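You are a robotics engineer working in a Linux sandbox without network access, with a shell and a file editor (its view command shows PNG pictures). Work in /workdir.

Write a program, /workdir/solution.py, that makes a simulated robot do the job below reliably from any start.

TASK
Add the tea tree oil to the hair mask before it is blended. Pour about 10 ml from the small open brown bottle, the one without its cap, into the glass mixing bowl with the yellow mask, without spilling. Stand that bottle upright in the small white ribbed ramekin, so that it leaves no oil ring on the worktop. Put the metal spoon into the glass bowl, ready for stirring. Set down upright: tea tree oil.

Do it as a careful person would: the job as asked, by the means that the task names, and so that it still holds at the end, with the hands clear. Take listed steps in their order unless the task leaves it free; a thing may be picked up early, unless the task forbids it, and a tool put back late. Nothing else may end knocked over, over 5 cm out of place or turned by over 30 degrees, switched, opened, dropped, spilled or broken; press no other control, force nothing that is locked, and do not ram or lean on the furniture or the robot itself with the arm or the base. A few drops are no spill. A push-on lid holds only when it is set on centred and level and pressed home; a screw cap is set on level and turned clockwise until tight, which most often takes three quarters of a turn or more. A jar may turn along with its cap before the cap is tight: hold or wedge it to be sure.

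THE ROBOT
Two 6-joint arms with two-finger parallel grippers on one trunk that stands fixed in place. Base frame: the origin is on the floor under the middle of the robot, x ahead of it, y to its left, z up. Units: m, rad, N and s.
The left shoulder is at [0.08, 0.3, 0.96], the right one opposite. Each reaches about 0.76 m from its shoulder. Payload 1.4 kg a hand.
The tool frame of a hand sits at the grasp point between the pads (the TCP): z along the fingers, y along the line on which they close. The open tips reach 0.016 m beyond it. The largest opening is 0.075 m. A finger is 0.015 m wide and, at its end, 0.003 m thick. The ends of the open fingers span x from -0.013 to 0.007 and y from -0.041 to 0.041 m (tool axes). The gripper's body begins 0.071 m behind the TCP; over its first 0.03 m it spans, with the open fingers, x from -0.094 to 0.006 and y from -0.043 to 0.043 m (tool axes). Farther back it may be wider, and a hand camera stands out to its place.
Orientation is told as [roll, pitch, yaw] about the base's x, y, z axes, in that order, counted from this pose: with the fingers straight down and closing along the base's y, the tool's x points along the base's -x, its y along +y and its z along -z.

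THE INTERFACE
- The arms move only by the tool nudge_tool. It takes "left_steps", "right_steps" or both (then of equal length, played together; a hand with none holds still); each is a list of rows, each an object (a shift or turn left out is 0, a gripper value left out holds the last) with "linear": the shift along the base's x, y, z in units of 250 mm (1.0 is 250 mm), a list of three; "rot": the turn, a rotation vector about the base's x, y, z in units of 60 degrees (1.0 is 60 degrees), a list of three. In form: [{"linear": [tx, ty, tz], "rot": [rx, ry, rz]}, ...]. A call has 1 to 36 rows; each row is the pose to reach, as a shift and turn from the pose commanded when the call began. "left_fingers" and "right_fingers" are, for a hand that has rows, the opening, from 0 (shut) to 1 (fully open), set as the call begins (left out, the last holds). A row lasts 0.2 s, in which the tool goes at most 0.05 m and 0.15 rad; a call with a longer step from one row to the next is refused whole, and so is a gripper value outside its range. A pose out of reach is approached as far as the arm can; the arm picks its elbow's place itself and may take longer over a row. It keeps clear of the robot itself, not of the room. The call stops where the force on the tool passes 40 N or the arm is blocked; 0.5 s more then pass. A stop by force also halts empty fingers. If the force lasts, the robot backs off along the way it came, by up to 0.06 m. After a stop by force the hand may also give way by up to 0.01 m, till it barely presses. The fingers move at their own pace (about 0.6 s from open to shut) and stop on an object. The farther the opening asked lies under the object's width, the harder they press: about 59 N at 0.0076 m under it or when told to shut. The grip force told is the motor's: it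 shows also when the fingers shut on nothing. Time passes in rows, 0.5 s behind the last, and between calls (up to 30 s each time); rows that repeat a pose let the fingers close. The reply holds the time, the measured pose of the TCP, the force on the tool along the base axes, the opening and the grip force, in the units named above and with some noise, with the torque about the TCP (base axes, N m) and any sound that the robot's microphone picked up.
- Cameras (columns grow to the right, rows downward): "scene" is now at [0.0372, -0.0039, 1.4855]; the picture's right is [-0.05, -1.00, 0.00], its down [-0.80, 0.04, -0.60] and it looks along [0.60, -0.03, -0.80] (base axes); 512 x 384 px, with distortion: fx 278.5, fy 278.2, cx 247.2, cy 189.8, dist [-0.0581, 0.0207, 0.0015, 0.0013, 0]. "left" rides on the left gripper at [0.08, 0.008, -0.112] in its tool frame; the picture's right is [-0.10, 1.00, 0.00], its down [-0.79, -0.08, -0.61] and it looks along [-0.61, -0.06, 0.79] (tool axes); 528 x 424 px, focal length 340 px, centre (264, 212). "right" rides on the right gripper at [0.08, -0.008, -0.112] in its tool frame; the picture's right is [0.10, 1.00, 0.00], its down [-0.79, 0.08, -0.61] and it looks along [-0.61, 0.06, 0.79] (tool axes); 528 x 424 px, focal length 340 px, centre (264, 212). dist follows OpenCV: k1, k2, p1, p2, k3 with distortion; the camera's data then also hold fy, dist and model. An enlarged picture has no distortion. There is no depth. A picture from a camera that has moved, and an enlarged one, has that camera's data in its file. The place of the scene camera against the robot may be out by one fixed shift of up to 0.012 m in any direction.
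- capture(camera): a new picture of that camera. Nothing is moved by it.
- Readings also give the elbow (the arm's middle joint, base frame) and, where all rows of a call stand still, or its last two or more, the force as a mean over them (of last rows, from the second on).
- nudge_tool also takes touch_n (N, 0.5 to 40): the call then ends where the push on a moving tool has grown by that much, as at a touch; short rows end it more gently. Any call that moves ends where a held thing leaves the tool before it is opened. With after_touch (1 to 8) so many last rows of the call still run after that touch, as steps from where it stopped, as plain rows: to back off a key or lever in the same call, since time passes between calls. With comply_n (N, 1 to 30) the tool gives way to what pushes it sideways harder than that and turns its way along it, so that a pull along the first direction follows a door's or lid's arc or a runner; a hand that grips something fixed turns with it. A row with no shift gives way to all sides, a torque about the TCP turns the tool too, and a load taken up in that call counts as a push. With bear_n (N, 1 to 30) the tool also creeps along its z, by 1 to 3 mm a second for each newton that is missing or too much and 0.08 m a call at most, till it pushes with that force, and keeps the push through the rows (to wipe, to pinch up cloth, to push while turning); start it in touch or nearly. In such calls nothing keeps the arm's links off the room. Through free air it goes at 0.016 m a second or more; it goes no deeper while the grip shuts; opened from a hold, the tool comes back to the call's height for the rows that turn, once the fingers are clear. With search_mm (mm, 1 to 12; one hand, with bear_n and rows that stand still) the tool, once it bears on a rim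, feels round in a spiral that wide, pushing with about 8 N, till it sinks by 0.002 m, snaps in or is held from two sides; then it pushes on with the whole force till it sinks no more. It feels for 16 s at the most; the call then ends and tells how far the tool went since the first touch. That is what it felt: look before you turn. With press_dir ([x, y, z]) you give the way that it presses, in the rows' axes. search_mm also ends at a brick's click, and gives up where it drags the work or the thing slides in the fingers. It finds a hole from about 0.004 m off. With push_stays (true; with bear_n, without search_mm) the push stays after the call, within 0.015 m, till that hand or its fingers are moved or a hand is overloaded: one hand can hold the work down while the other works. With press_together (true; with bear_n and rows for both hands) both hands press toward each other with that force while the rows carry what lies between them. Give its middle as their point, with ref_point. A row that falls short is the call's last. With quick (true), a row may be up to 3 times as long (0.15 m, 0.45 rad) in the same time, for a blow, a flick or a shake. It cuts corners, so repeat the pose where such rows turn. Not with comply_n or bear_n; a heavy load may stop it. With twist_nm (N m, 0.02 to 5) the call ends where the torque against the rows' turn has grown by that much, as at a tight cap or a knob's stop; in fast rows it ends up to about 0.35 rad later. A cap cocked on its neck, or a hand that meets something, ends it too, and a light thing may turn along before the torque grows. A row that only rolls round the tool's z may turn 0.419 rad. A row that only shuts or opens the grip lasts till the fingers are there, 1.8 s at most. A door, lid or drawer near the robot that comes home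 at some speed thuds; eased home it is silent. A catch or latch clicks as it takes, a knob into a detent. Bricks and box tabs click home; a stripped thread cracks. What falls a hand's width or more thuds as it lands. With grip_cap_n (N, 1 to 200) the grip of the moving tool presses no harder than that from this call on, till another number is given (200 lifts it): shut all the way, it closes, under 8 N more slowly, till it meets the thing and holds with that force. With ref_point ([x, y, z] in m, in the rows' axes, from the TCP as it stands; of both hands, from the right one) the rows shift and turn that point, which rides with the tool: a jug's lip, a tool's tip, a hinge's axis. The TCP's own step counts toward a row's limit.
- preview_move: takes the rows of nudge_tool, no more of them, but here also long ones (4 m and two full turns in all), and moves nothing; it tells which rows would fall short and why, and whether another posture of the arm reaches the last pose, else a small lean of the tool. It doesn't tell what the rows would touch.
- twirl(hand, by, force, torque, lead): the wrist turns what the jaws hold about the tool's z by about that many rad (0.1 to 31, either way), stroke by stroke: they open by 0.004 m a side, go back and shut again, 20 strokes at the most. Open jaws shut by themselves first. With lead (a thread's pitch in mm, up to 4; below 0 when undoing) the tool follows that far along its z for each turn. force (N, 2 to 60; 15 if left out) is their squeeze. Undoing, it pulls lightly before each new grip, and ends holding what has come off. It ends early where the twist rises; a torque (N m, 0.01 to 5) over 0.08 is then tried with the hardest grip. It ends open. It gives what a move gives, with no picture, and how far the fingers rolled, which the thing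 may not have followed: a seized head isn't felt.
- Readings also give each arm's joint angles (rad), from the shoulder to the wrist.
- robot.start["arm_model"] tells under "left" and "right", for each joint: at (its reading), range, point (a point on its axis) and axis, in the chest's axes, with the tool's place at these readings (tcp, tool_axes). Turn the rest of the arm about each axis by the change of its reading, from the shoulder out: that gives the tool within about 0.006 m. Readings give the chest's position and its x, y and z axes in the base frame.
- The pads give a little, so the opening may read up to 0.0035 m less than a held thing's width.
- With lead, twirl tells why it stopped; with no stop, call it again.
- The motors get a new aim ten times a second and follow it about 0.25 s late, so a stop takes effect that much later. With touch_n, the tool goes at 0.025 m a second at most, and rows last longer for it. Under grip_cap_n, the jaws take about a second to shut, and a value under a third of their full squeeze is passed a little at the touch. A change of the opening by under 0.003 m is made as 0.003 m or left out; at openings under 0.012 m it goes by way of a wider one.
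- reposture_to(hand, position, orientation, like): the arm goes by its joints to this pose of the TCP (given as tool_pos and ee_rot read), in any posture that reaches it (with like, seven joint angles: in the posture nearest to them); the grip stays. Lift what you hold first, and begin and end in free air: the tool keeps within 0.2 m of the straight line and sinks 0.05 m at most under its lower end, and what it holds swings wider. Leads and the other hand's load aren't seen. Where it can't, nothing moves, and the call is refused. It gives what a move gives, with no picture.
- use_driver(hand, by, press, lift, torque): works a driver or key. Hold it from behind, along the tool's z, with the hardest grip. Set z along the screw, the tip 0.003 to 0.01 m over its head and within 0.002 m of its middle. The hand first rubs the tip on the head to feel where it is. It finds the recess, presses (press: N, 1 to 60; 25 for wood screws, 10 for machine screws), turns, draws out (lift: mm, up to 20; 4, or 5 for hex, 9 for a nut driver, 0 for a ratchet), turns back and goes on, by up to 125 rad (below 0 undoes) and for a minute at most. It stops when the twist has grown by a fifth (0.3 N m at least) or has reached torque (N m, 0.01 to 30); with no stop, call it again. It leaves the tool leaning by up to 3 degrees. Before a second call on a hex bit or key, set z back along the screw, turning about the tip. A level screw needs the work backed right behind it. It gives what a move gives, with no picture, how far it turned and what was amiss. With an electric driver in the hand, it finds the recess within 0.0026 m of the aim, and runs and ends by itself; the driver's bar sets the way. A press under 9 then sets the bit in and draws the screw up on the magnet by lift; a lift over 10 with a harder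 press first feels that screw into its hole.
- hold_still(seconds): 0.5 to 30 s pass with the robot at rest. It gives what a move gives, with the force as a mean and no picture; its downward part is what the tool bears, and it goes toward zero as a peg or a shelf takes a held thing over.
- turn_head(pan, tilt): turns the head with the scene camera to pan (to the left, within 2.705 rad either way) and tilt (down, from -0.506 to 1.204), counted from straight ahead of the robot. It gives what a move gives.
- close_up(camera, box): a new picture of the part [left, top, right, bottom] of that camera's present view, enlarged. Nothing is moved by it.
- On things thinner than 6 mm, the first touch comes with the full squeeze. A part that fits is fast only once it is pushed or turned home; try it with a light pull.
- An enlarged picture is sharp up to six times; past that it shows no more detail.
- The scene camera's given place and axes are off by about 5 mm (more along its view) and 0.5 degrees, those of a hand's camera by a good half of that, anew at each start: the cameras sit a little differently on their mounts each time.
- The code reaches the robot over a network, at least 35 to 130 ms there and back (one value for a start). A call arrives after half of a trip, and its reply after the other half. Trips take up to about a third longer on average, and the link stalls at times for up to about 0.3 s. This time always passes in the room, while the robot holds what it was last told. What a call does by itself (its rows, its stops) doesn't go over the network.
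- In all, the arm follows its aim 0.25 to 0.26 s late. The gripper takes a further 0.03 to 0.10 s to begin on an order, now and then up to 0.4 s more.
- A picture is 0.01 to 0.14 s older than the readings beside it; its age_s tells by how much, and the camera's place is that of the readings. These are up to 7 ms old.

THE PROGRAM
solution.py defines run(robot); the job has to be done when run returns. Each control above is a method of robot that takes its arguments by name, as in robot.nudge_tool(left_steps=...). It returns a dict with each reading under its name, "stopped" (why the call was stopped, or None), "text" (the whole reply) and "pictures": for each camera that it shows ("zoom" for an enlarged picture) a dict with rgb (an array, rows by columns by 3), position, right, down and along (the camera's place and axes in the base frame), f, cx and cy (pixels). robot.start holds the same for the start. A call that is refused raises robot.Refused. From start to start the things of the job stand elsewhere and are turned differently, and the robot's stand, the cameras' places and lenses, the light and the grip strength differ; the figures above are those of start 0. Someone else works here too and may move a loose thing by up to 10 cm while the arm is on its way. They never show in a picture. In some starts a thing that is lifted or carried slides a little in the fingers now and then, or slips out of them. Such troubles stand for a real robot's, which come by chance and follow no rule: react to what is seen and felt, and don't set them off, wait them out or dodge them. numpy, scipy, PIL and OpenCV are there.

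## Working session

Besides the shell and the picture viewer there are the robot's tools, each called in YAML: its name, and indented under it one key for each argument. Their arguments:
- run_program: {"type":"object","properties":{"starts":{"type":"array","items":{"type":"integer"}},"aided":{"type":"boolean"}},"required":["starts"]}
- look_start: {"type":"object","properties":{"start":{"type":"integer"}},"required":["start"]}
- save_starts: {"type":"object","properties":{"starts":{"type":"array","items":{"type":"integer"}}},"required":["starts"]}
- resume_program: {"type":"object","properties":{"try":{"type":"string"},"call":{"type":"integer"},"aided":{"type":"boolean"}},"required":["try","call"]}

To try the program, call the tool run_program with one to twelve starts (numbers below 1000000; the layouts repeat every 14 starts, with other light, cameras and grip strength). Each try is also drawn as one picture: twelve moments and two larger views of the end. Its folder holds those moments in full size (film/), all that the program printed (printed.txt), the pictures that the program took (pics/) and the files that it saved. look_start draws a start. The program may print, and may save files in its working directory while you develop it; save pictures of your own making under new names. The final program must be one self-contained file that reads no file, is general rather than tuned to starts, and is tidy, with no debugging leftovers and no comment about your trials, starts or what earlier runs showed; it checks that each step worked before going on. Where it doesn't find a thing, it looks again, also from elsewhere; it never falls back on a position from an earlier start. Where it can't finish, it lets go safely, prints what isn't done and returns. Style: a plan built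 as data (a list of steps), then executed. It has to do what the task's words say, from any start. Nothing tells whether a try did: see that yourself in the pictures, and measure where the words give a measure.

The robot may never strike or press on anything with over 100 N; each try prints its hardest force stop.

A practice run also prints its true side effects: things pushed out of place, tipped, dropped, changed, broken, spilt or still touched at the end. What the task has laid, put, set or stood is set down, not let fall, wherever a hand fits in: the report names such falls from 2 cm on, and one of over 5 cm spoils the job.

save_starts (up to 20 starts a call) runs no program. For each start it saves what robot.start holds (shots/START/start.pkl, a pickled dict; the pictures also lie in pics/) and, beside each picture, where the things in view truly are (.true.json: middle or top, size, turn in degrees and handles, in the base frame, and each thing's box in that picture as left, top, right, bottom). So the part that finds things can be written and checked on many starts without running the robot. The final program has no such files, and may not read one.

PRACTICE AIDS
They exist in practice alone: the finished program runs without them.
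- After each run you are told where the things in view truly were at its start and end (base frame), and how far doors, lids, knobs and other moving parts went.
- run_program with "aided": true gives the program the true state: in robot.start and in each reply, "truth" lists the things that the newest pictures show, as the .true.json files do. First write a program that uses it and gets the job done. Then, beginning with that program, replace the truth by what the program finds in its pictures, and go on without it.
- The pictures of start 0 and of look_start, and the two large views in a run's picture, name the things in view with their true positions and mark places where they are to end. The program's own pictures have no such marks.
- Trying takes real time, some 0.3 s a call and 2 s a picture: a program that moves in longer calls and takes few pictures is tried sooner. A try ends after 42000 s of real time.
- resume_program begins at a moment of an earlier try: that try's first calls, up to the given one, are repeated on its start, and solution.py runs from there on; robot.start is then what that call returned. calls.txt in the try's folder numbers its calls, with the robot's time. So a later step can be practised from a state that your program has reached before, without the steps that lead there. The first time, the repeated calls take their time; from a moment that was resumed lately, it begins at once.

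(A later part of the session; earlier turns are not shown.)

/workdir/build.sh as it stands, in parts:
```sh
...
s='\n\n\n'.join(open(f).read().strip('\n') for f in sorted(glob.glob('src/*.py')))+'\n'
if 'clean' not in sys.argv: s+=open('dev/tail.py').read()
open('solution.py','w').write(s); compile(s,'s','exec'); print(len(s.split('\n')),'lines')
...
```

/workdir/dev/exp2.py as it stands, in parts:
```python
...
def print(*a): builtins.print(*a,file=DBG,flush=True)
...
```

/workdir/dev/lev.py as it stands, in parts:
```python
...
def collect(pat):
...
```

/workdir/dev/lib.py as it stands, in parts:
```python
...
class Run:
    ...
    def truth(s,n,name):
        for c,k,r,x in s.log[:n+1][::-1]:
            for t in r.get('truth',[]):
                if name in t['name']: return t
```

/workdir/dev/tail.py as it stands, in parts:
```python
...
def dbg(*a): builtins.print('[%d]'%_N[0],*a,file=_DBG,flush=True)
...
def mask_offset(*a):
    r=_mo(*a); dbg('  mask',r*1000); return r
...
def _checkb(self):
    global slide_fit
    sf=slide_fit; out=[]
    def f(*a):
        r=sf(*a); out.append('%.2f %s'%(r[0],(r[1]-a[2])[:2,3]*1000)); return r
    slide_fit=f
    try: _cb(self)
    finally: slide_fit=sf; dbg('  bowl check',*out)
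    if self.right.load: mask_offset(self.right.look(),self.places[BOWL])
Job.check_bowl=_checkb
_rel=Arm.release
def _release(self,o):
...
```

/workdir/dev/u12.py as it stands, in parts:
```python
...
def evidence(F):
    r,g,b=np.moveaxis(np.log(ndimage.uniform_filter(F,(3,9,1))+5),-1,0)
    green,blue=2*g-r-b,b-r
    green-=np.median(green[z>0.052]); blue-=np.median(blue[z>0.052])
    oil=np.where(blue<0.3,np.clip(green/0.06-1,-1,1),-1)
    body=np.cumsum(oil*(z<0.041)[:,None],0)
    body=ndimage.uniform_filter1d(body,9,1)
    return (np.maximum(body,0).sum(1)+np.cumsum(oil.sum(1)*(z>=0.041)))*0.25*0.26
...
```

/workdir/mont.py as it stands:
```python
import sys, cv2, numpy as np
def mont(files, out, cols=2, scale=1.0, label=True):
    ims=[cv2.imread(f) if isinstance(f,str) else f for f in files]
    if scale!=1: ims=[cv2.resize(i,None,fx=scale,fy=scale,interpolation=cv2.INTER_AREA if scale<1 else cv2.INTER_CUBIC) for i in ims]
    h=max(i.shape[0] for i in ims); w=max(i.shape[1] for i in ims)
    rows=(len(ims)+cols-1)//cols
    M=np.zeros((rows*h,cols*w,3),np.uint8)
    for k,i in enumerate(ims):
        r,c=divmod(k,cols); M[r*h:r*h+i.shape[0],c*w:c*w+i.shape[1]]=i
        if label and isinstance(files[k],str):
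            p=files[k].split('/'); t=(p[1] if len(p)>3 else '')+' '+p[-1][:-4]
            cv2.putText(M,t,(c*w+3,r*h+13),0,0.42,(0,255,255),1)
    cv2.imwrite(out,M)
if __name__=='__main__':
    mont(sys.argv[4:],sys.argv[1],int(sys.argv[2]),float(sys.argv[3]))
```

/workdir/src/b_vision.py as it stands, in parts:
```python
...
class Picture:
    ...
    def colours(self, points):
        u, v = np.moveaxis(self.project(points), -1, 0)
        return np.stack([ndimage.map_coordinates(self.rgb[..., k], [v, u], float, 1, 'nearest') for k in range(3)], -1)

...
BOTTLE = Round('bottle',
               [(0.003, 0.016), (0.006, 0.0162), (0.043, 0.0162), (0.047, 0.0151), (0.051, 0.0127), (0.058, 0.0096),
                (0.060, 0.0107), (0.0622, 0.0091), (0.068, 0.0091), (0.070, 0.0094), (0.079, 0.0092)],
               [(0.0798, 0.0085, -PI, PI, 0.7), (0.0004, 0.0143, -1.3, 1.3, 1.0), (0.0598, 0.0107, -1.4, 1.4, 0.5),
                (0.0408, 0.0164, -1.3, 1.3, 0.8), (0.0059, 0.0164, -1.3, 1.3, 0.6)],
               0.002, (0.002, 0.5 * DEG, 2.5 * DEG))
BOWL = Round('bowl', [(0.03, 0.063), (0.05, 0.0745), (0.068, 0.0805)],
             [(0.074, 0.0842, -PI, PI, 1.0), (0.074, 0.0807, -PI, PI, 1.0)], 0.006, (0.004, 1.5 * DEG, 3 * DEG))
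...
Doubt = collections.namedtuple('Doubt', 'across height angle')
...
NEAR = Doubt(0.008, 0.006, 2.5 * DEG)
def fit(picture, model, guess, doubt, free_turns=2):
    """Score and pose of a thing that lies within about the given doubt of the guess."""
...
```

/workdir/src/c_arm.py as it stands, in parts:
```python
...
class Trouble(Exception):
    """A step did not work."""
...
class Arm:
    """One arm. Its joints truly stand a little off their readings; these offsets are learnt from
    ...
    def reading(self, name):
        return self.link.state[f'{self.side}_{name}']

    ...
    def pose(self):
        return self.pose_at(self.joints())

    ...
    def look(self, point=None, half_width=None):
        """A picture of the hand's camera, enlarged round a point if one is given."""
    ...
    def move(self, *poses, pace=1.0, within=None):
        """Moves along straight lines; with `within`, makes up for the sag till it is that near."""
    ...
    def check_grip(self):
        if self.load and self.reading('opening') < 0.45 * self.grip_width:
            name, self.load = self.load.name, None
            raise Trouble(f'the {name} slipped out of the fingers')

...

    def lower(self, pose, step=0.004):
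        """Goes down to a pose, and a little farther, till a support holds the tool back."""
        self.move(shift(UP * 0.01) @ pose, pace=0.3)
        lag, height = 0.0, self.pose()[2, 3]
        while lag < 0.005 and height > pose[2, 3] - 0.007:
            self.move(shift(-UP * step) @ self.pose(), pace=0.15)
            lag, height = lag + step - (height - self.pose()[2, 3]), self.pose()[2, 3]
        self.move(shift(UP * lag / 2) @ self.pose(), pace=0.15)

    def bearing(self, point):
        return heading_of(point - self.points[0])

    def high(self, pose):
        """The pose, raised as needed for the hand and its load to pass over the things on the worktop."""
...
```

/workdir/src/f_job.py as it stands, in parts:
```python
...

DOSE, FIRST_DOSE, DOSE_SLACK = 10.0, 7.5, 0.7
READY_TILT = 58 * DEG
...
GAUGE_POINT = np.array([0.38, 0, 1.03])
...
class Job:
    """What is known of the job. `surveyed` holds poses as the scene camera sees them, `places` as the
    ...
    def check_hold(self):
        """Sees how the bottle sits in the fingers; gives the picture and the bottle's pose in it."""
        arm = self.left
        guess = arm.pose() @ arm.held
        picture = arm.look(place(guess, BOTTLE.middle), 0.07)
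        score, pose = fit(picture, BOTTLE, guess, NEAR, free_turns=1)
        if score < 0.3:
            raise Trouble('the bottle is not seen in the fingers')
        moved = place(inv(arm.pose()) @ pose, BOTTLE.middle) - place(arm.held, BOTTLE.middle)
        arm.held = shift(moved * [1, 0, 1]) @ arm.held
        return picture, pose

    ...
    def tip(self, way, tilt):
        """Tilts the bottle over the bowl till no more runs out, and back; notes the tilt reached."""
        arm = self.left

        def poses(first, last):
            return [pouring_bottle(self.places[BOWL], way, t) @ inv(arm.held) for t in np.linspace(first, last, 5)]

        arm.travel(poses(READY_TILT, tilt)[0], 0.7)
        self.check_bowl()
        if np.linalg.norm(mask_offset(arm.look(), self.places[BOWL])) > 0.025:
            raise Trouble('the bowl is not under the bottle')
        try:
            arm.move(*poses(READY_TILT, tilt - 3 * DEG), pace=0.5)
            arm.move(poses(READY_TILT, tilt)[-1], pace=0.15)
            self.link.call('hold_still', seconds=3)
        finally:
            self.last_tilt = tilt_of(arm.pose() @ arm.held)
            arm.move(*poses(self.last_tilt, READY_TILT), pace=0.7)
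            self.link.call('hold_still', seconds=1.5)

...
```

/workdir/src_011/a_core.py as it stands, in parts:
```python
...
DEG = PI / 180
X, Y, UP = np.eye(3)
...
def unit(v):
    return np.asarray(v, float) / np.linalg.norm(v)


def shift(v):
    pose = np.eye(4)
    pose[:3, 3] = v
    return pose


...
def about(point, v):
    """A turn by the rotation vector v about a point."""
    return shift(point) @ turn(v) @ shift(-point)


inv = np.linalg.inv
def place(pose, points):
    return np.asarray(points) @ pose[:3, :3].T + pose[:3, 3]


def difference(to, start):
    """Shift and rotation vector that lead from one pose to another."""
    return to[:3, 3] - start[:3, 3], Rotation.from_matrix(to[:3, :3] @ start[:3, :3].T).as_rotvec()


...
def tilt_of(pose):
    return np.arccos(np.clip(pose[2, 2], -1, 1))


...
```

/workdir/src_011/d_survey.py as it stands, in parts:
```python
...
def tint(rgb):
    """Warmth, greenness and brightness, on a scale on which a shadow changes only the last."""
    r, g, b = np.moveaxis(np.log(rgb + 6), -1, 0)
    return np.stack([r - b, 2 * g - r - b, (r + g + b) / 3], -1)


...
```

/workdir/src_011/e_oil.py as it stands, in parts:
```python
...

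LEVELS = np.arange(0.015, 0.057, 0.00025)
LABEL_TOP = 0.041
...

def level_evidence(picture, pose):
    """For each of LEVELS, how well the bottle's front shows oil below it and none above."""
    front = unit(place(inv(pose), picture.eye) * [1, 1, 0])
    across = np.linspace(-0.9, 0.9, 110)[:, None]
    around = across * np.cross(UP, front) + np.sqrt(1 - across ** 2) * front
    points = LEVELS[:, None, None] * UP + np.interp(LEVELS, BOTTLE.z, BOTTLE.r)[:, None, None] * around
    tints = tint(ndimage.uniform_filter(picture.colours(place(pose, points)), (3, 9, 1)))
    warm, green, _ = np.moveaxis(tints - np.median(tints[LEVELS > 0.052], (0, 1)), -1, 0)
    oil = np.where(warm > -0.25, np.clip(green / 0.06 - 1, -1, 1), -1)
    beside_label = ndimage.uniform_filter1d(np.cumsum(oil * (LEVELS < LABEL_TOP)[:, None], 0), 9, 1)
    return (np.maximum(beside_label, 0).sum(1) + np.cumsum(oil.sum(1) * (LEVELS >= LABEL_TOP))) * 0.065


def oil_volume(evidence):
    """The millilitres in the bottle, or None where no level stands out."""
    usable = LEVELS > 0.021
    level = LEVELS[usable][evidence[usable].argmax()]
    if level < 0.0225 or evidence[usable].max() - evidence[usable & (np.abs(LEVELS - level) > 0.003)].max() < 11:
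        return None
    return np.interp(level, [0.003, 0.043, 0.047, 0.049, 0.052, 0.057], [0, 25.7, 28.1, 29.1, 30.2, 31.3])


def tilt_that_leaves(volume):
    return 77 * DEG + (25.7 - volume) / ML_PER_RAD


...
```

View /workdir/tmp/a.png

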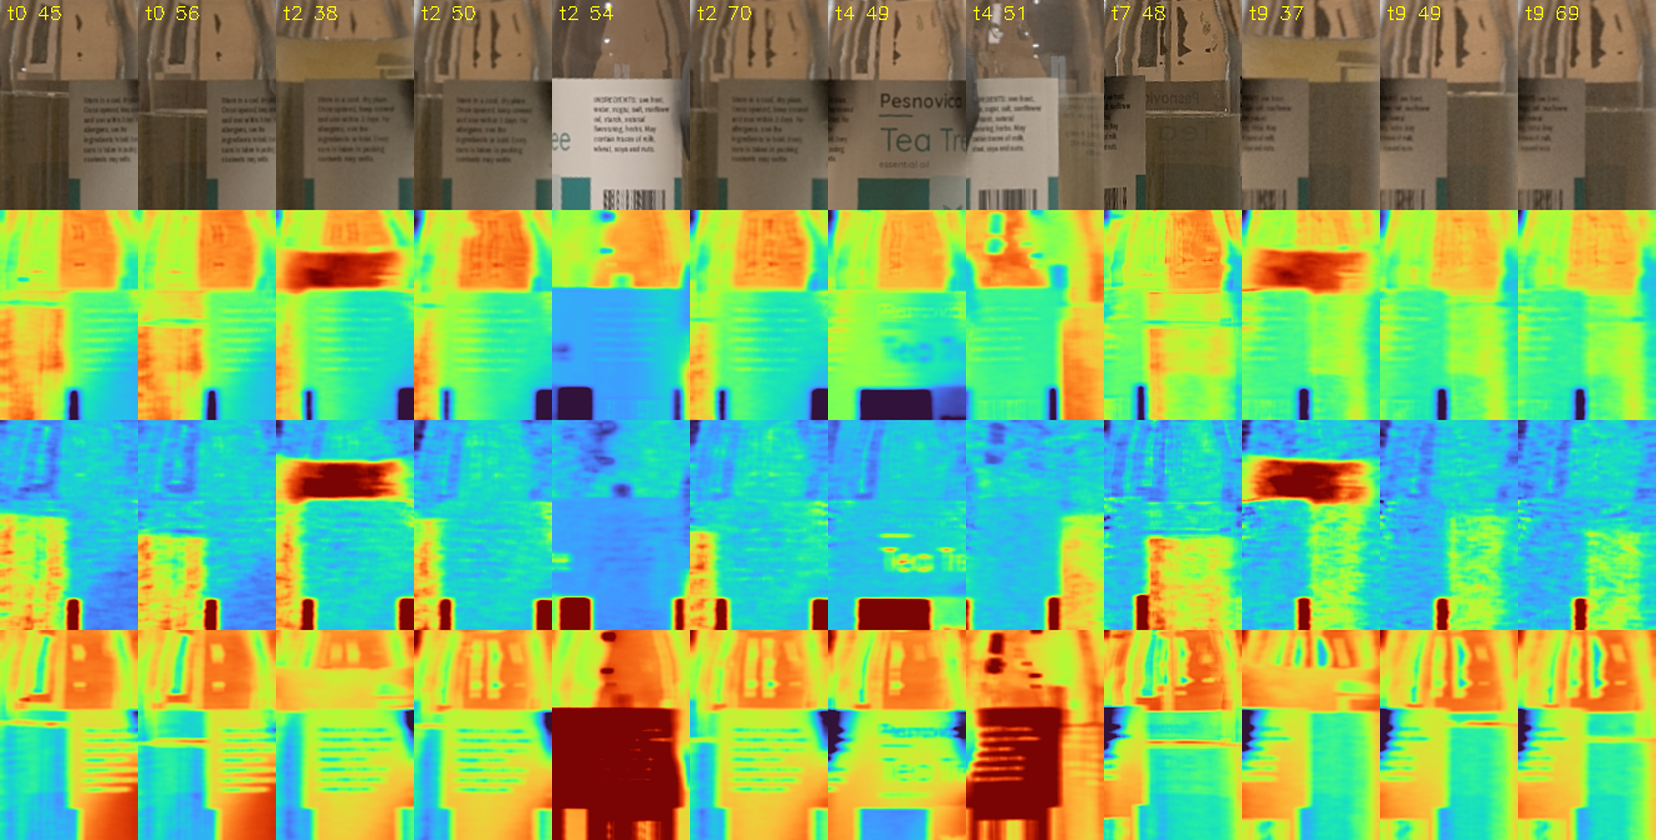

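```bash
cd /workdir; cat > dev/lev2.py <<'P'
from lev import *
def old(rgb):
    tints = tint(ndimage.uniform_filter(rgb, (3, 9, 1)))
    warm, green, _ = np.moveaxis(tints - np.median(tints[LEVELS > 0.052], (0, 1)), -1, 0)
    oil = np.where(warm > -0.25, np.clip(green / 0.06 - 1, -1, 1), -1)
    beside_label = ndimage.uniform_filter1d(np.cumsum(oil * (LEVELS < LABEL_TOP)[:, None], 0), 9, 1)
    return (np.maximum(beside_label, 0).sum(1) + np.cumsum(oil.sum(1) * (LEVELS >= LABEL_TOP))) * 0.065
def conf(e):
    u=LEVELS>0.021; l=LEVELS[u][e[u].argmax()]
    return '%.1f (%.1f)'%(l*1000,e[u].max()-e[u&(np.abs(LEVELS-l)>0.003)].max())
def new(rgb):
    tints = tint(ndimage.uniform_filter(rgb, (3, 9, 1)))
    warm, green, bright = np.moveaxis(tints - np.median(tints[LEVELS > 0.052], (0, 1)), -1, 0)
    body=(LEVELS>0.0215)&(LEVELS<0.027)
    # per column: the greenness of the oil, read just over the label's band
    strength=np.minimum(np.percentile(green[body],25,axis=0), 0.2)
    gap=(strength>0.05)&(np.percentile(warm[body],10,axis=0)>-0.3)
    cut=np.where((LEVELS<LABEL_TOP)[:,None],strength/2,0.06)
    oil=np.clip(green/np.maximum(cut,0.02)-1,-1,1)*(gap|(LEVELS>=LABEL_TOP)[:,None])
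    return np.cumsum(oil.sum(1))*0.065, gap.sum()
if __name__=='__main__':
  for rn,g,n,cam,rgb in collect('01[12]*'):
    e,k=new(rgb)
    print(rn,g,n,cam,conf(old(rgb)),conf(e),k)
P
python3 dev/lev2.py
```

```text
011_start0 1 34 left 49.0 (64.0) 49.0 (64.0) 52
011_start0 2 45 left 37.8 (27.8) 37.5 (28.6) 55
011_start0 3 56 left 33.8 (26.0) 33.8 (26.7) 55
011_start4 1 35 left 49.0 (67.6) 49.0 (67.6) 0
011_start4 2 46 left 21.0 (0.0) 21.0 (0.0) 0
011_start4 2 48 right 38.3 (14.5) 38.3 (10.7) 37
011_start4 3 61 left 21.0 (0.0) 21.0 (0.0) 0
011_start4 3 63 right 32.8 (13.5) 32.5 (13.8) 36
012_start2 1 38 left 49.0 (63.1) 49.0 (63.1) 23
012_start2 2 50 left 37.0 (10.6) 37.0 (10.1) 23
012_start2 2 52 right 21.0 (0.0) 21.0 (0.0) 0
012_start2 2 54 right 24.5 (1.4) 26.8 (1.8) 3
012_start2 2 56 right 21.0 (0.0) 21.0 (0.0) 0
012_start2 3 70 left 34.5 (10.1) 34.5 (10.4) 23
012_start2 3 72 right 21.0 (0.0) 21.0 (0.0) 0
012_start2 3 74 right 25.0 (0.8) 26.0 (1.3) 3
012_start2 3 76 right 21.0 (0.0) 21.0 (0.0) 0
012_start4 1 37 left 48.8 (63.9) 48.8 (63.9) 0
012_start4 2 49 left 21.0 (0.0) 21.0 (0.0) 0
012_start4 2 51 right 37.8 (13.6) 37.5 (10.7) 36
012_start4 3 65 left 21.0 (0.0) 21.0 (0.0) 0
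012_start4 3 67 right 33.3 (14.8) 33.0 (13.8) 36
012_start7 1 36 left 48.5 (66.5) 48.5 (66.5) 68
012_start7 2 48 left 33.8 (29.5) 33.8 (29.2) 70
012_start7 3 60 left 32.5 (29.0) 32.8 (29.8) 71
012_start9 1 37 left 49.0 (62.3) 49.0 (62.3) 39
012_start9 2 49 left 37.5 (5.5) 38.0 (15.8) 40
012_start9 2 51 right 21.0 (0.0) 21.0 (0.0) 0
012_start9 2 53 right 21.0 (0.0) 21.0 (0.0) 0
012_start9 2 55 right 21.0 (0.0) 21.0 (0.0) 0
012_start9 3 69 left 34.3 (8.8) 35.3 (14.5) 41
012_start9 3 71 right 21.0 (0.0) 21.0 (0.0) 0
012_start9 3 73 right 21.0 (0.0) 21.0 (0.0) 0
012_start9 3 75 right 21.0 (0.0) 21.0 (0.0) 0
```

```bash
cd /workdir; cat > dev/w5.py <<'P'
from lib import *
np.set_printoptions(precision=1)
for rn in sys.argv[1:]:
    r=Run(rn); print(rn)
    for n,name,pp,g,f,sc in r.fits:
        c,k,rep,x=r.log[n]
        if name!='bottle' or k['camera']!='left': continue
        pic=r.pic(n); j=r.job
        if j.left.reading('opening')>0.04: continue
        s,p=fit(pic,BOTTLE,g,Doubt(0.008,0.008,7*DEG),2); t=r.truth(n,'tea tree oil bottle')
        h=inv(j.left.pose())@p; h0=inv(j.left.pose())@g
        print(n,'%.2f -> %.2f'%(sc,s),'mid',place(h,BOTTLE.middle)*1000,'rot(tool)',difference(h,h0)[1]/DEG,'true tilt',t['tilt'],'believed %.1f %.1f'%(tilt_of(g)/DEG,tilt_of(p)/DEG))
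P
python3 dev/w5.py 012_start7 012_start9 012_start2 012_start4 011_start0
```

```text
012_start7
33 0.51 -> 0.54 mid [-9.1 -4.5  6.9] rot(tool) [-0.1  1.5  0.2] true tilt 1 believed 0.8 2.1
36 0.56 -> 0.60 mid [-6.3 -4.7  9.8] rot(tool) [-0.   2.2  0. ] true tilt 4 believed 1.3 3.4
48 0.57 -> 0.57 mid [-6.8 -4.5 10.5] rot(tool) [ 0.1  0.2 -0.1] true tilt 3 believed 0.5 0.6
60 0.52 -> 0.52 mid [-6.5 -4.9 11. ] rot(tool) [ 0.2  0.7 -0.2] true tilt 3 believed 0.6 1.0
63 0.48 -> 0.53 mid [-5.4 -3.6  9.7] rot(tool) [-0.1  3.8  0.1] true tilt 30 believed 28.2 32.0
012_start9
34 0.51 -> 0.52 mid [-6.2  1.3  8. ] rot(tool) [-0.   1.8  0. ] true tilt 2 believed 1.5 3.4
37 0.62 -> 0.62 mid [-7.1 -0.1  8.9] rot(tool) [ 0.2  0.5 -0.3] true tilt 1 believed 0.8 1.3
49 0.58 -> 0.59 mid [-7.   0.1  8.7] rot(tool) [ 0.3  0.8 -0.5] true tilt 1 believed 0.6 1.5
69 0.57 -> 0.57 mid [-6.8  0.2  9. ] rot(tool) [ 0.2  0.6 -0.3] true tilt 1 believed 0.7 1.2
80 0.41 -> 0.41 mid [-6.3  1.9  8.8] rot(tool) [-0.2  0.9  0.3] true tilt 23 believed 24.3 25.1
012_start2
34 0.61 -> 0.62 mid [-8.6 -2.8  7. ] rot(tool) [-0.4  1.1  0.5] true tilt 1 believed 0.3 1.6
38 0.69 -> 0.69 mid [-9.6 -0.6  8.5] rot(tool) [-0.3 -0.5  0.5] true tilt 1 believed 1.1 0.4
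50 0.65 -> 0.65 mid [-9.5 -0.5  8.6] rot(tool) [ 0.  -0.4 -0. ] true tilt 1 believed 0.6 0.4
70 0.62 -> 0.63 mid [-9.5 -0.8  8.3] rot(tool) [ 0.1 -0.5 -0.1] true tilt 1 believed 0.8 0.4
82 0.52 -> 0.52 mid [-8.5 -1.8  8.7] rot(tool) [ 0.1  0.1 -0.1] true tilt 16 believed 17.2 17.4
012_start4
34 0.71 -> 0.72 mid [-6.8 -3.1  6.8] rot(tool) [-0.1  1.   0.1] true tilt 0 believed 0.2 1.2
37 0.73 -> 0.74 mid [-5.8 -2.3  5.9] rot(tool) [-0.   0.6  0. ] true tilt 1 believed 1.1 1.5
49 0.71 -> 0.72 mid [-6.  -1.9  6.1] rot(tool) [ 0.1  1.1 -0.1] true tilt 1 believed 1.1 2.3
65 0.70 -> 0.71 mid [-5.9 -2.4  6.3] rot(tool) [ 0.1  1.1 -0.1] true tilt 1 believed 0.7 1.8
73 0.55 -> 0.57 mid [-6.6 -4.   6.3] rot(tool) [ 0.   0.9 -0.1] true tilt 26 believed 25.3 26.3
011_start0
31 0.63 -> 0.63 mid [-4.5 -0.1  7.8] rot(tool) [ 0.1  0.5 -0.1] true tilt 2 believed 1.3 1.8
34 0.63 -> 0.63 mid [-5.2 -0.8  9.4] rot(tool) [ 0.2  0.4 -0.3] true tilt 1 believed 0.5 0.2
45 0.58 -> 0.58 mid [-5.3 -0.8  9.4] rot(tool) [ 0.1  0.6 -0.1] true tilt 2 believed 1.6 2.1
56 0.56 -> 0.57 mid [-5.2 -0.6  9.5] rot(tool) [ 0.1  0.6 -0.2] true tilt 1 believed 0.9 1.5
60 0.52 -> 0.52 mid [-4.1  0.   8.4] rot(tool) [ 0.2  0.  -0.3] true tilt 29 believed 28.6 28.6
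```

```bash
cd /workdir; python3 - <<'P'
s=open('src/e_oil.py').read()
s=s.replace("LEVELS = np.arange(0.015, 0.057, 0.00025)","LEVELS = np.arange(0.0215, 0.057, 0.00025)")
i=s.index('def level_evidence'); j=s.index('def tilt_that')
s=s[:i]+'''def level_evidence(picture, pose):
    """For each of LEVELS, how well the bottle's front shows oil below it and none above. The oil turns
    the brown glass greenish; below the shoulder it shows only in the gap between the label's ends."""
    front = unit(place(inv(pose), picture.eye) * [1, 1, 0])
    across = np.linspace(-0.9, 0.9, 110)[:, None]
    around = across * np.cross(UP, front) + np.sqrt(1 - across ** 2) * front
    points = LEVELS[:, None, None] * UP + np.interp(LEVELS, BOTTLE.z, BOTTLE.r)[:, None, None] * around
    tints = tint(ndimage.uniform_filter(picture.colours(place(pose, points)), (3, 9, 1)))
    warm, green, _ = np.moveaxis(tints - np.median(tints[LEVELS > 0.052], (0, 1)), -1, 0)
    low_warm, low_green = (np.median(channel[LEVELS < 0.025], 0) for channel in (warm, green))
    gap, shoulder = (low_green > 0.05) & (low_warm > -0.3), (LEVELS >= LABEL_TOP)[:, None]
    halfway = np.where(shoulder, 0.06, np.clip(low_green, 0.05, 0.2) / 2)
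    return np.cumsum((np.clip(green / halfway - 1, -1, 1) * (gap | shoulder)).sum(1))


def oil_volume(evidence):
    """The millilitres in the bottle, or None where no level stands out."""
    level = LEVELS[evidence.argmax()]
    if level < 0.025 or evidence.max() - evidence[np.abs(LEVELS - level) > 0.003].max() < 75:
        return None
    return np.interp(level, [0.003, 0.043, 0.047, 0.049, 0.052, 0.057], [0, 25.7, 28.1, 29.1, 30.2, 31.3])


'''+s[j:]
open('src/e_oil.py','w').write(s)

s=open('src/c_arm.py').read()
i=s.index('    def lower(self'); j=s.index('    def bearing')
s=s[:i]+'''    def lower(self, pose, step=0.004):
        """Goes down to a pose, and a little farther, till a support holds the tool back."""
        heights = []
        for up in (0.02, 0.01):
            self.move(shift(UP * up) @ pose, pace=0.3)
        while len(heights) < 3 or heights[-3] - heights[-1] > step / 2:
            heights.append(self.pose()[2, 3])
            if heights[-1] < pose[2, 3] - 0.009:
                return
            self.move(shift(-UP * step) @ self.pose(), pace=0.15)
        self.move(shift(UP * 2 * step) @ self.pose(), pace=0.15)

'''+s[j:]
s=s.replace("< 0.45 * self.grip_width","< 0.2 * self.grip_width")
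open('src/c_arm.py','w').write(s)
P
sed -n '/def lower/,/def bearing/p' src/c_arm.py
```

```text
    def lower(self, pose, step=0.004):
        """Goes down to a pose, and a little farther, till a support holds the tool back."""
        heights = []
        for up in (0.02, 0.01):
            self.move(shift(UP * up) @ pose, pace=0.3)
        while len(heights) < 3 or heights[-3] - heights[-1] > step / 2:
            heights.append(self.pose()[2, 3])
            if heights[-1] < pose[2, 3] - 0.009:
                return
            self.move(shift(-UP * step) @ self.pose(), pace=0.15)
        self.move(shift(UP * 2 * step) @ self.pose(), pace=0.15)

    def bearing(self, point):
```

```bash
cd /workdir; python3 - <<'P'
s=open('src/c_arm.py').read()
i=s.index('    def lower(self'); j=s.index('    def bearing')
s=s[:i]+'''    def lower(self, pose, step=0.004):
        """Goes down to a pose, and a little farther, till a support holds the tool back for two steps."""
        for up in (0.02, 0.01):
            self.move(shift(UP * up) @ pose, pace=0.3)
        heights = [np.inf, np.inf, self.pose()[2, 3]]
        while heights[-1] > pose[2, 3] - 0.009:
            if heights[-3] - heights[-1] < step / 2:
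                return self.move(shift(UP * step) @ self.pose(), pace=0.15)
            self.move(shift(-UP * step) @ self.pose(), pace=0.15)
            heights.append(self.pose()[2, 3])

'''+s[j:]
open('src/c_arm.py','w').write(s)
s=open('src/f_job.py').read()
s=s.replace("DOSE, FIRST_DOSE, DOSE_SLACK = 10.0, 7.5, 0.7","DOSE, FIRST_DOSE, DOSE_SLACK = 10.0, 7.0, 0.7")
i=s.index("        score, pose = fit(picture, BOTTLE, guess, NEAR"); j=s.index("        return picture, pose")
s=s[:i]+'''        score, pose = fit(picture, BOTTLE, guess, Doubt(0.01, 0.01, 7 * DEG))
        if score < 0.3:
            raise Trouble('the bottle is not seen in the fingers')
        seen, middle = inv(arm.pose()) @ pose, place(arm.held, BOTTLE.middle)
        pitch = difference(seen, arm.held)[1] * Y
        slide = (place(seen, BOTTLE.middle) - middle) * [1, 0, 1]
        arm.held = shift(slide) @ about(middle, pitch * (abs(pitch[1]) > 3 * DEG)) @ arm.held
'''+s[j:]
s=s.replace("""            raise Trouble('the bowl is not under the bottle')
        try:""","""            raise Trouble('the bowl is not under the bottle')
        self.check_hold()
        try:""")
open('src/f_job.py','w').write(s)
s=open('dev/tail.py').read()
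s=s.replace("u=LEVELS>0.021; l=","u=LEVELS>0.0; l=")
s=s.replace("    if self.right.load: mask_offset(self.right.look(),self.places[BOWL])\n","")
s=s.replace("_rel=Arm.release","""_ch=Job.check_hold
def _chh(self):
    h=self.left.held; r=_ch(self); a=self.left
    dbg('  held',place(a.held,BOTTLE.middle)*1000,'pitch %.1f'%(difference(inv(a.pose())@r[1],h)[1][1]/DEG),'believed tilt %.1f'%(tilt_of(a.pose()@a.held)/DEG)); return r
Job.check_hold=_chh
_rel=Arm.release""")
open('dev/tail.py','w').write(s)
P
sh build.sh; rm -f runs/*/strips.pkl; cat > dev/lev3.py <<'P'
from lib import *
for d in sorted(glob.glob('/workdir/runs/'+sys.argv[1])):
    r=Run(os.path.basename(d)); o=[]
    for n,name,pp,guess,f,sc in r.fits:
        if name=='bottle' and np.linalg.norm(f[:3,3]-GAUGE_POINT)<0.05 and r.log[n][1]['camera']!='scene':
            e=level_evidence(r.pic(n),f); l=LEVELS[e.argmax()]
            o.append('%d%s %.1f(%d)'%(n,r.log[n][1]['camera'][0],l*1000,e.max()-e[np.abs(LEVELS-l)>0.003].max()))
    print(os.path.basename(d),*o)
P
python3 dev/lev3.py '01[12]*'
```

```text
1194 lines
011_start0 34l 49.0(985) 45l 37.5(372) 56l 33.8(434)
011_start4 35l 49.0(1040) 46l 21.5(0) 48r 38.0(152) 61l 21.5(0) 63r 32.5(230)
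012_start2 38l 49.0(970) 50l 37.0(130) 52r 21.5(0) 54r 25.8(35) 56r 21.5(0) 70l 34.5(167) 72r 21.5(0) 74r 25.8(31) 76r 21.5(0)
012_start4 37l 48.8(982) 49l 21.5(0) 51r 37.5(112) 65l 21.5(0) 67r 33.0(222)
012_start7 36l 48.5(1023) 48l 33.5(491) 60l 32.5(483)
012_start9 37l 49.0(958) 49l 37.8(225) 51r 21.5(0) 53r 21.5(0) 55r 21.5(0) 69l 35.0(244) 71r 21.5(0) 73r 21.5(0) 75r 21.5(0)
```

run_program:
  starts: [25,27,29,31,33,34]
  aided: true

```text
start 25: the program ran to its end; ended at 434 s after 235 calls; force stops 0; side effects: none; picture: runs/013_start25/film.png
truly, at the start (base frame, m): tea tree oil bottle middle [0.455, 0.047, 0.94], turned -175.0 degrees; glass mixing bowl middle [0.448, -0.114, 0.937], turned -100.0 degrees; ramekin middle [0.453, 0.193, 0.923], turned -147.0 degrees; spoon middle [0.397, -0.309, 0.909], turned 33.0 degrees; lid middle [0.4, 0.1, 0.909], turned -90.0 degrees; silicone spatula middle [0.618, 0.26, 0.906], turned -87.0 degrees; top left kitchen unit drawer middle [0.578, 0.478, 0.77], slid to 0.0 (shut 0.0, open 0.475); hand mixer middle [0.654, -0.383, 0.988], turned -88.0 degrees; left beater middle [0.624, -0.258, 1.051], turned 90.0 degrees
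truly, at the end (base frame, m): tea tree oil bottle middle [0.469, 0.19, 0.948], turned -149.0 degrees; glass mixing bowl middle [0.448, -0.114, 0.937], turned -100.0 degrees; ramekin middle [0.453, 0.193, 0.923], turned -147.0 degrees; spoon middle [0.411, -0.126, 0.955], turned 27.0 degrees; comb middle [0.41, -0.86, 0.902], turned -95.0 degrees
truly, parts that move: top left kitchen unit drawer slides from 0 (shut) to 475 (open) mm: 0 at the start, 0 to 0 on the way, 0 at the end; kitchen scale tare button slides from 0 (shut) to 2 (open) mm: -0 at the start, -0 to -0 on the way, -0 at the end; mixer eject button slides from 0 (shut) to 7 (open) mm: -0 at the start, -0 to -0 on the way, -0 at the end; mixer speed slider slides from 0 (shut) to 24 (open) mm: -0 at the start, -0 to -0 on the way, -0 at the end; left mixer spindle turns from 0 (shut) to 360 (open) degrees: -0 at the start, -0 to -0 on the way, -0 at the end; left kitchen unit cupboard door turns from 0 (shut) to 94 (open) degrees: 0 at the start, 0 to 0 on the way, 0 at the end; right mixer spindle turns from 0 (shut) to 360 (open) degrees: 0 at the start, 0 to 0 on the way, 0 at the end; second left kitchen unit drawer slides from 0 (shut) to 475 (open) mm: 0 at the start, 0 to 0 on the way, 0 at the end
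Could not pick up the open bottle: the bottle slipped out of the fingers.
Could not pick up the spoon: the spoon is no longer where it was.
Could not pick up the spoon: the spoon slipped out of the fingers.
Done: about 10.5 ml poured, the bottle stands in the ramekin, the spoon lies in the bowl.

start 27: the program ran to its end; ended at 398 s after 425 calls; force stops 0; side effects: none; picture: runs/013_start27/film.png
truly, at the start (base frame, m): tea tree oil bottle middle [0.665, 0.232, 0.94], turned 136.0 degrees; glass mixing bowl middle [0.583, -0.055, 0.937], turned -25.0 degrees; ramekin middle [0.586, 0.357, 0.923], turned 171.0 degrees; spoon middle [0.548, -0.289, 0.909], turned 152.0 degrees; lid middle [0.55, 0.1, 0.909], turned -90.0 degrees; silicone spatula middle [0.768, 0.26, 0.906], turned -87.0 degrees; top left kitchen unit drawer middle [0.728, 0.478, 0.77], slid to 0.0 (shut 0.0, open 0.475); middle kitchen unit cupboard door middle [0.529, -0.371, 0.505], turned to 0.0 degrees (shut 0.0, open 94.0); hand mixer middle [0.804, -0.383, 0.988], turned -88.0 degrees; left beater middle [0.774, -0.258, 1.051], turned 90.0 degrees
truly, at the end (base frame, m): tea tree oil bottle middle [0.597, 0.355, 0.948], turned 146.0 degrees; glass mixing bowl middle [0.583, -0.055, 0.937], turned -25.0 degrees; ramekin middle [0.586, 0.357, 0.923], turned 171.0 degrees; spoon middle [0.613, -0.035, 0.955], turned -156.0 degrees
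truly, parts that move: top left kitchen unit drawer slides from 0 (shut) to 475 (open) mm: 0 at the start, 0 to 0 on the way, 0 at the end; middle kitchen unit cupboard door turns from 0 (shut) to 94 (open) degrees: 0 at the start, 0 to 0 on the way, 0 at the end; kitchen scale tare button slides from 0 (shut) to 2 (open) mm: -0 at the start, -0 to -0 on the way, -0 at the end; second left kitchen unit drawer slides from 0 (shut) to 475 (open) mm: 0 at the start, 0 to 0 on the way, 0 at the end; left mixer spindle turns from 0 (shut) to 360 (open) degrees: -0 at the start, -0 to -0 on the way, -0 at the end; right mixer spindle turns from 0 (shut) to 360 (open) degrees: 0 at the start, 0 to 0 on the way, 0 at the end
Could not look over the worktop with the hands clear: not found: bowl.
Could not look over the worktop with the hands clear: not found: bowl.
Could not look over the worktop with the hands clear: not found: bowl.
Could not look over the worktop with the hands clear: not found: bowl.
Could not look over the worktop with the hands clear: not found: bowl.
Could not look over the worktop with the hands clear: not found: bowl.
Could not look over the worktop with the hands clear: not found: bowl.
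Could not look over the worktop with the hands clear: not found: bowl.
Could not look over the worktop with the hands clear: not found: bowl.
Could not look over the worktop with the hands clear: not found: bowl.
Could not look over the worktop with the hands clear: not found: bowl.
Could not look over the worktop with the hands clear: not found: bowl.
Not done: look over the worktop with the hands clear; pick up the spoon; lay the spoon in the bowl.

start 29: the program ran to its end; ended at 279 s after 176 calls; force stops 0; side effects: none; picture: runs/013_start29/film.png
truly, at the start (base frame, m): tea tree oil bottle middle [0.594, 0.123, 0.94], turned 15.0 degrees; glass mixing bowl middle [0.557, -0.041, 0.937], turned -91.0 degrees; ramekin middle [0.524, 0.34, 0.923], turned 162.0 degrees; spoon middle [0.46, -0.304, 0.909], turned 175.0 degrees; lid middle [0.45, 0.1, 0.909], turned -90.0 degrees; silicone spatula middle [0.668, 0.26, 0.906], turned -87.0 degrees; top left kitchen unit drawer middle [0.628, 0.478, 0.77], slid to 0.0 (shut 0.0, open 0.475); middle kitchen unit cupboard door middle [0.429, -0.371, 0.505], turned to 0.0 degrees (shut 0.0, open 94.0); hand mixer middle [0.704, -0.383, 0.988], turned -88.0 degrees; left beater middle [0.674, -0.258, 1.051], turned 90.0 degrees; right beater middle [0.717, -0.258, 1.051], turned 90.0 degrees; second left kitchen unit drawer middle [0.628, 0.478, 0.628], slid to 0.0 (shut 0.0, open 0.475)
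truly, at the end (base frame, m): tea tree oil bottle middle [0.539, 0.34, 0.948], turned 46.0 degrees; glass mixing bowl middle [0.557, -0.041, 0.937], turned -91.0 degrees; ramekin middle [0.524, 0.34, 0.923], turned 162.0 degrees; spoon middle [0.589, -0.028, 0.954], turned -155.0 degrees; comb middle [0.46, -0.86, 0.902], turned -95.0 degrees
truly, parts that move: top left kitchen unit drawer slides from 0 (shut) to 475 (open) mm: 0 at the start, 0 to 0 on the way, 0 at the end; middle kitchen unit cupboard door turns from 0 (shut) to 94 (open) degrees: 0 at the start, 0 to 0 on the way, 0 at the end; second left kitchen unit drawer slides from 0 (shut) to 475 (open) mm: 0 at the start, 0 to 0 on the way, 0 at the end; kitchen scale tare button slides from 0 (shut) to 2 (open) mm: -0 at the start, -0 to -0 on the way, -0 at the end; right mixer spindle turns from 0 (shut) to 360 (open) degrees: 0 at the start, 0 to 0 on the way, 0 at the end; left mixer spindle turns from 0 (shut) to 360 (open) degrees: -0 at the start, -0 to -0 on the way, -0 at the end
Could not look over the worktop with the hands clear: not found: bowl.
Done: about 10.7 ml poured, the bottle stands in the ramekin, the spoon lies in the bowl.

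start 31: the program ran to its end; ended at 245 s after 140 calls; force stops 0; side effects: none; picture: runs/013_start31/film.png
truly, at the start (base frame, m): tea tree oil bottle middle [0.604, 0.054, 0.94], turned 4.0 degrees; glass mixing bowl middle [0.488, -0.12, 0.937], turned -32.0 degrees; ramekin middle [0.427, 0.289, 0.923], turned -54.0 degrees; spoon middle [0.483, -0.329, 0.909], turned -177.0 degrees; lid middle [0.45, 0.1, 0.909], turned -90.0 degrees; top left kitchen unit drawer middle [0.628, 0.478, 0.77], slid to 0.0 (shut 0.0, open 0.475); middle kitchen unit cupboard door middle [0.429, -0.371, 0.505], turned to 0.0 degrees (shut 0.0, open 94.0); silicone spatula middle [0.668, 0.26, 0.906], turned -87.0 degrees; hand mixer middle [0.704, -0.383, 0.988], turned -88.0 degrees; left beater middle [0.674, -0.258, 1.051], turned 90.0 degrees; second left kitchen unit drawer middle [0.628, 0.478, 0.628], slid to 0.0 (shut 0.0, open 0.475); right beater middle [0.717, -0.258, 1.051], turned 90.0 degrees
truly, at the end (base frame, m): tea tree oil bottle middle [0.44, 0.289, 0.948], turned 43.0 degrees; glass mixing bowl middle [0.488, -0.12, 0.937], turned -32.0 degrees; ramekin middle [0.427, 0.289, 0.923], turned -54.0 degrees; spoon middle [0.52, -0.104, 0.954], turned -157.0 degrees; comb middle [0.46, -0.86, 0.902], turned -95.0 degrees
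truly, parts that move: top left kitchen unit drawer slides from 0 (shut) to 475 (open) mm: 0 at the start, 0 to 0 on the way, 0 at the end; middle kitchen unit cupboard door turns from 0 (shut) to 94 (open) degrees: 0 at the start, 0 to 0 on the way, 0 at the end; second left kitchen unit drawer slides from 0 (shut) to 475 (open) mm: 0 at the start, 0 to 0 on the way, 0 at the end; kitchen scale tare button slides from 0 (shut) to 2 (open) mm: -0 at the start, -0 to -0 on the way, -0 at the end; left mixer spindle turns from 0 (shut) to 360 (open) degrees: -0 at the start, -0 to -0 on the way, -0 at the end; right mixer spindle turns from 0 (shut) to 360 (open) degrees: 0 at the start, 0 to 0 on the way, 0 at the end; mixer speed slider slides from 0 (shut) to 24 (open) mm: -0 at the start, -0 to -0 on the way, -0 at the end
Done: about 10.8 ml poured, the bottle stands in the ramekin, the spoon lies in the bowl.

start 33: the program ran to its end; ended at 281 s after 152 calls; force stops 0; side effects: none; picture: runs/013_start33/film.png
truly, at the start (base frame, m): tea tree oil bottle middle [0.449, 0.103, 0.94], turned 64.0 degrees; glass mixing bowl middle [0.441, -0.11, 0.937], turned -79.0 degrees; ramekin middle [0.499, 0.343, 0.923], turned 5.0 degrees; spoon middle [0.481, -0.355, 0.909], turned 5.0 degrees; lid middle [0.4, 0.1, 0.909], turned -90.0 degrees; silicone spatula middle [0.618, 0.26, 0.906], turned -87.0 degrees; top left kitchen unit drawer middle [0.578, 0.478, 0.77], slid to 0.0 (shut 0.0, open 0.475); hand mixer middle [0.654, -0.383, 0.988], turned -88.0 degrees
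truly, at the end (base frame, m): tea tree oil bottle middle [0.51, 0.35, 0.948], turned 83.0 degrees; glass mixing bowl middle [0.441, -0.11, 0.937], turned -79.0 degrees; ramekin middle [0.499, 0.343, 0.923], turned 5.0 degrees; spoon middle [0.399, -0.121, 0.956], turned 24.0 degrees; comb middle [0.41, -0.86, 0.902], turned -95.0 degrees; kitchen scale tare button middle [0.623, 0.569, 0.919], slid to -0.0 (shut 0.0, open 0.002)
truly, parts that move: top left kitchen unit drawer slides from 0 (shut) to 475 (open) mm: 0 at the start, 0 to 0 on the way, 0 at the end; kitchen scale tare button slides from 0 (shut) to 2 (open) mm: -0 at the start, -0 to -0 on the way, -0 at the end; mixer eject button slides from 0 (shut) to 7 (open) mm: -0 at the start, -0 to -0 on the way, -0 at the end; mixer speed slider slides from 0 (shut) to 24 (open) mm: -0 at the start, -0 to -0 on the way, -0 at the end; left mixer spindle turns from 0 (shut) to 360 (open) degrees: -0 at the start, -0 to -0 on the way, -0 at the end; left kitchen unit cupboard door turns from 0 (shut) to 94 (open) degrees: 0 at the start, 0 to 0 on the way, 0 at the end; right mixer spindle turns from 0 (shut) to 360 (open) degrees: 0 at the start, 0 to 0 on the way, 0 at the end; second left kitchen unit drawer slides from 0 (shut) to 475 (open) mm: 0 at the start, 0 to 0 on the way, 0 at the end
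Done: about 11.5 ml poured, the bottle stands in the ramekin, the spoon lies in the bowl.

start 34: the program ran to its end; ended at 297 s after 151 calls; force stops 0; side effects: none; picture: runs/013_start34/film.png
truly, at the start (base frame, m): tea tree oil bottle middle [0.558, 0.137, 0.94], turned -126.0 degrees; glass mixing bowl middle [0.456, -0.069, 0.937], turned -79.0 degrees; ramekin middle [0.519, 0.269, 0.923], turned -9.0 degrees; spoon middle [0.462, -0.311, 0.909], turned -13.0 degrees; lid middle [0.45, 0.15, 0.909], turned -90.0 degrees; silicone spatula middle [0.668, 0.31, 0.906], turned -87.0 degrees; middle kitchen unit cupboard door middle [0.429, -0.321, 0.505], turned to 0.0 degrees (shut 0.0, open 94.0); hand mixer middle [0.704, -0.333, 0.988], turned -88.0 degrees; top left kitchen unit drawer middle [0.628, 0.528, 0.77], slid to 0.0 (shut 0.0, open 0.475); left beater middle [0.674, -0.208, 1.051], turned 90.0 degrees
truly, at the end (base frame, m): tea tree oil bottle middle [0.533, 0.27, 0.948], turned -109.0 degrees; glass mixing bowl middle [0.456, -0.069, 0.937], turned -79.0 degrees; ramekin middle [0.519, 0.269, 0.923], turned -9.0 degrees; spoon middle [0.423, -0.081, 0.954], turned 29.0 degrees; comb middle [0.46, -0.81, 0.902], turned -95.0 degrees
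truly, parts that move: middle kitchen unit cupboard door turns from 0 (shut) to 94 (open) degrees: 0 at the start, 0 to 0 on the way, 0 at the end; top left kitchen unit drawer slides from 0 (shut) to 475 (open) mm: 0 at the start, 0 to 0 on the way, 0 at the end; right mixer spindle turns from 0 (shut) to 360 (open) degrees: 0 at the start, 0 to 0 on the way, 0 at the end; left mixer spindle turns from 0 (shut) to 360 (open) degrees: -0 at the start, -0 to -0 on the way, -0 at the end; mixer speed slider slides from 0 (shut) to 24 (open) mm: -0 at the start, -0 to -0 on the way, -0 at the end; second left kitchen unit drawer slides from 0 (shut) to 475 (open) mm: 0 at the start, 0 to 0 on the way, 0 at the end; mixer eject button slides from 0 (shut) to 7 (open) mm: -0 at the start, -0 to -0 on the way, -0 at the end
Done: about 9.4 ml poured, the bottle stands in the ramekin, the spoon lies in the bowl.
```

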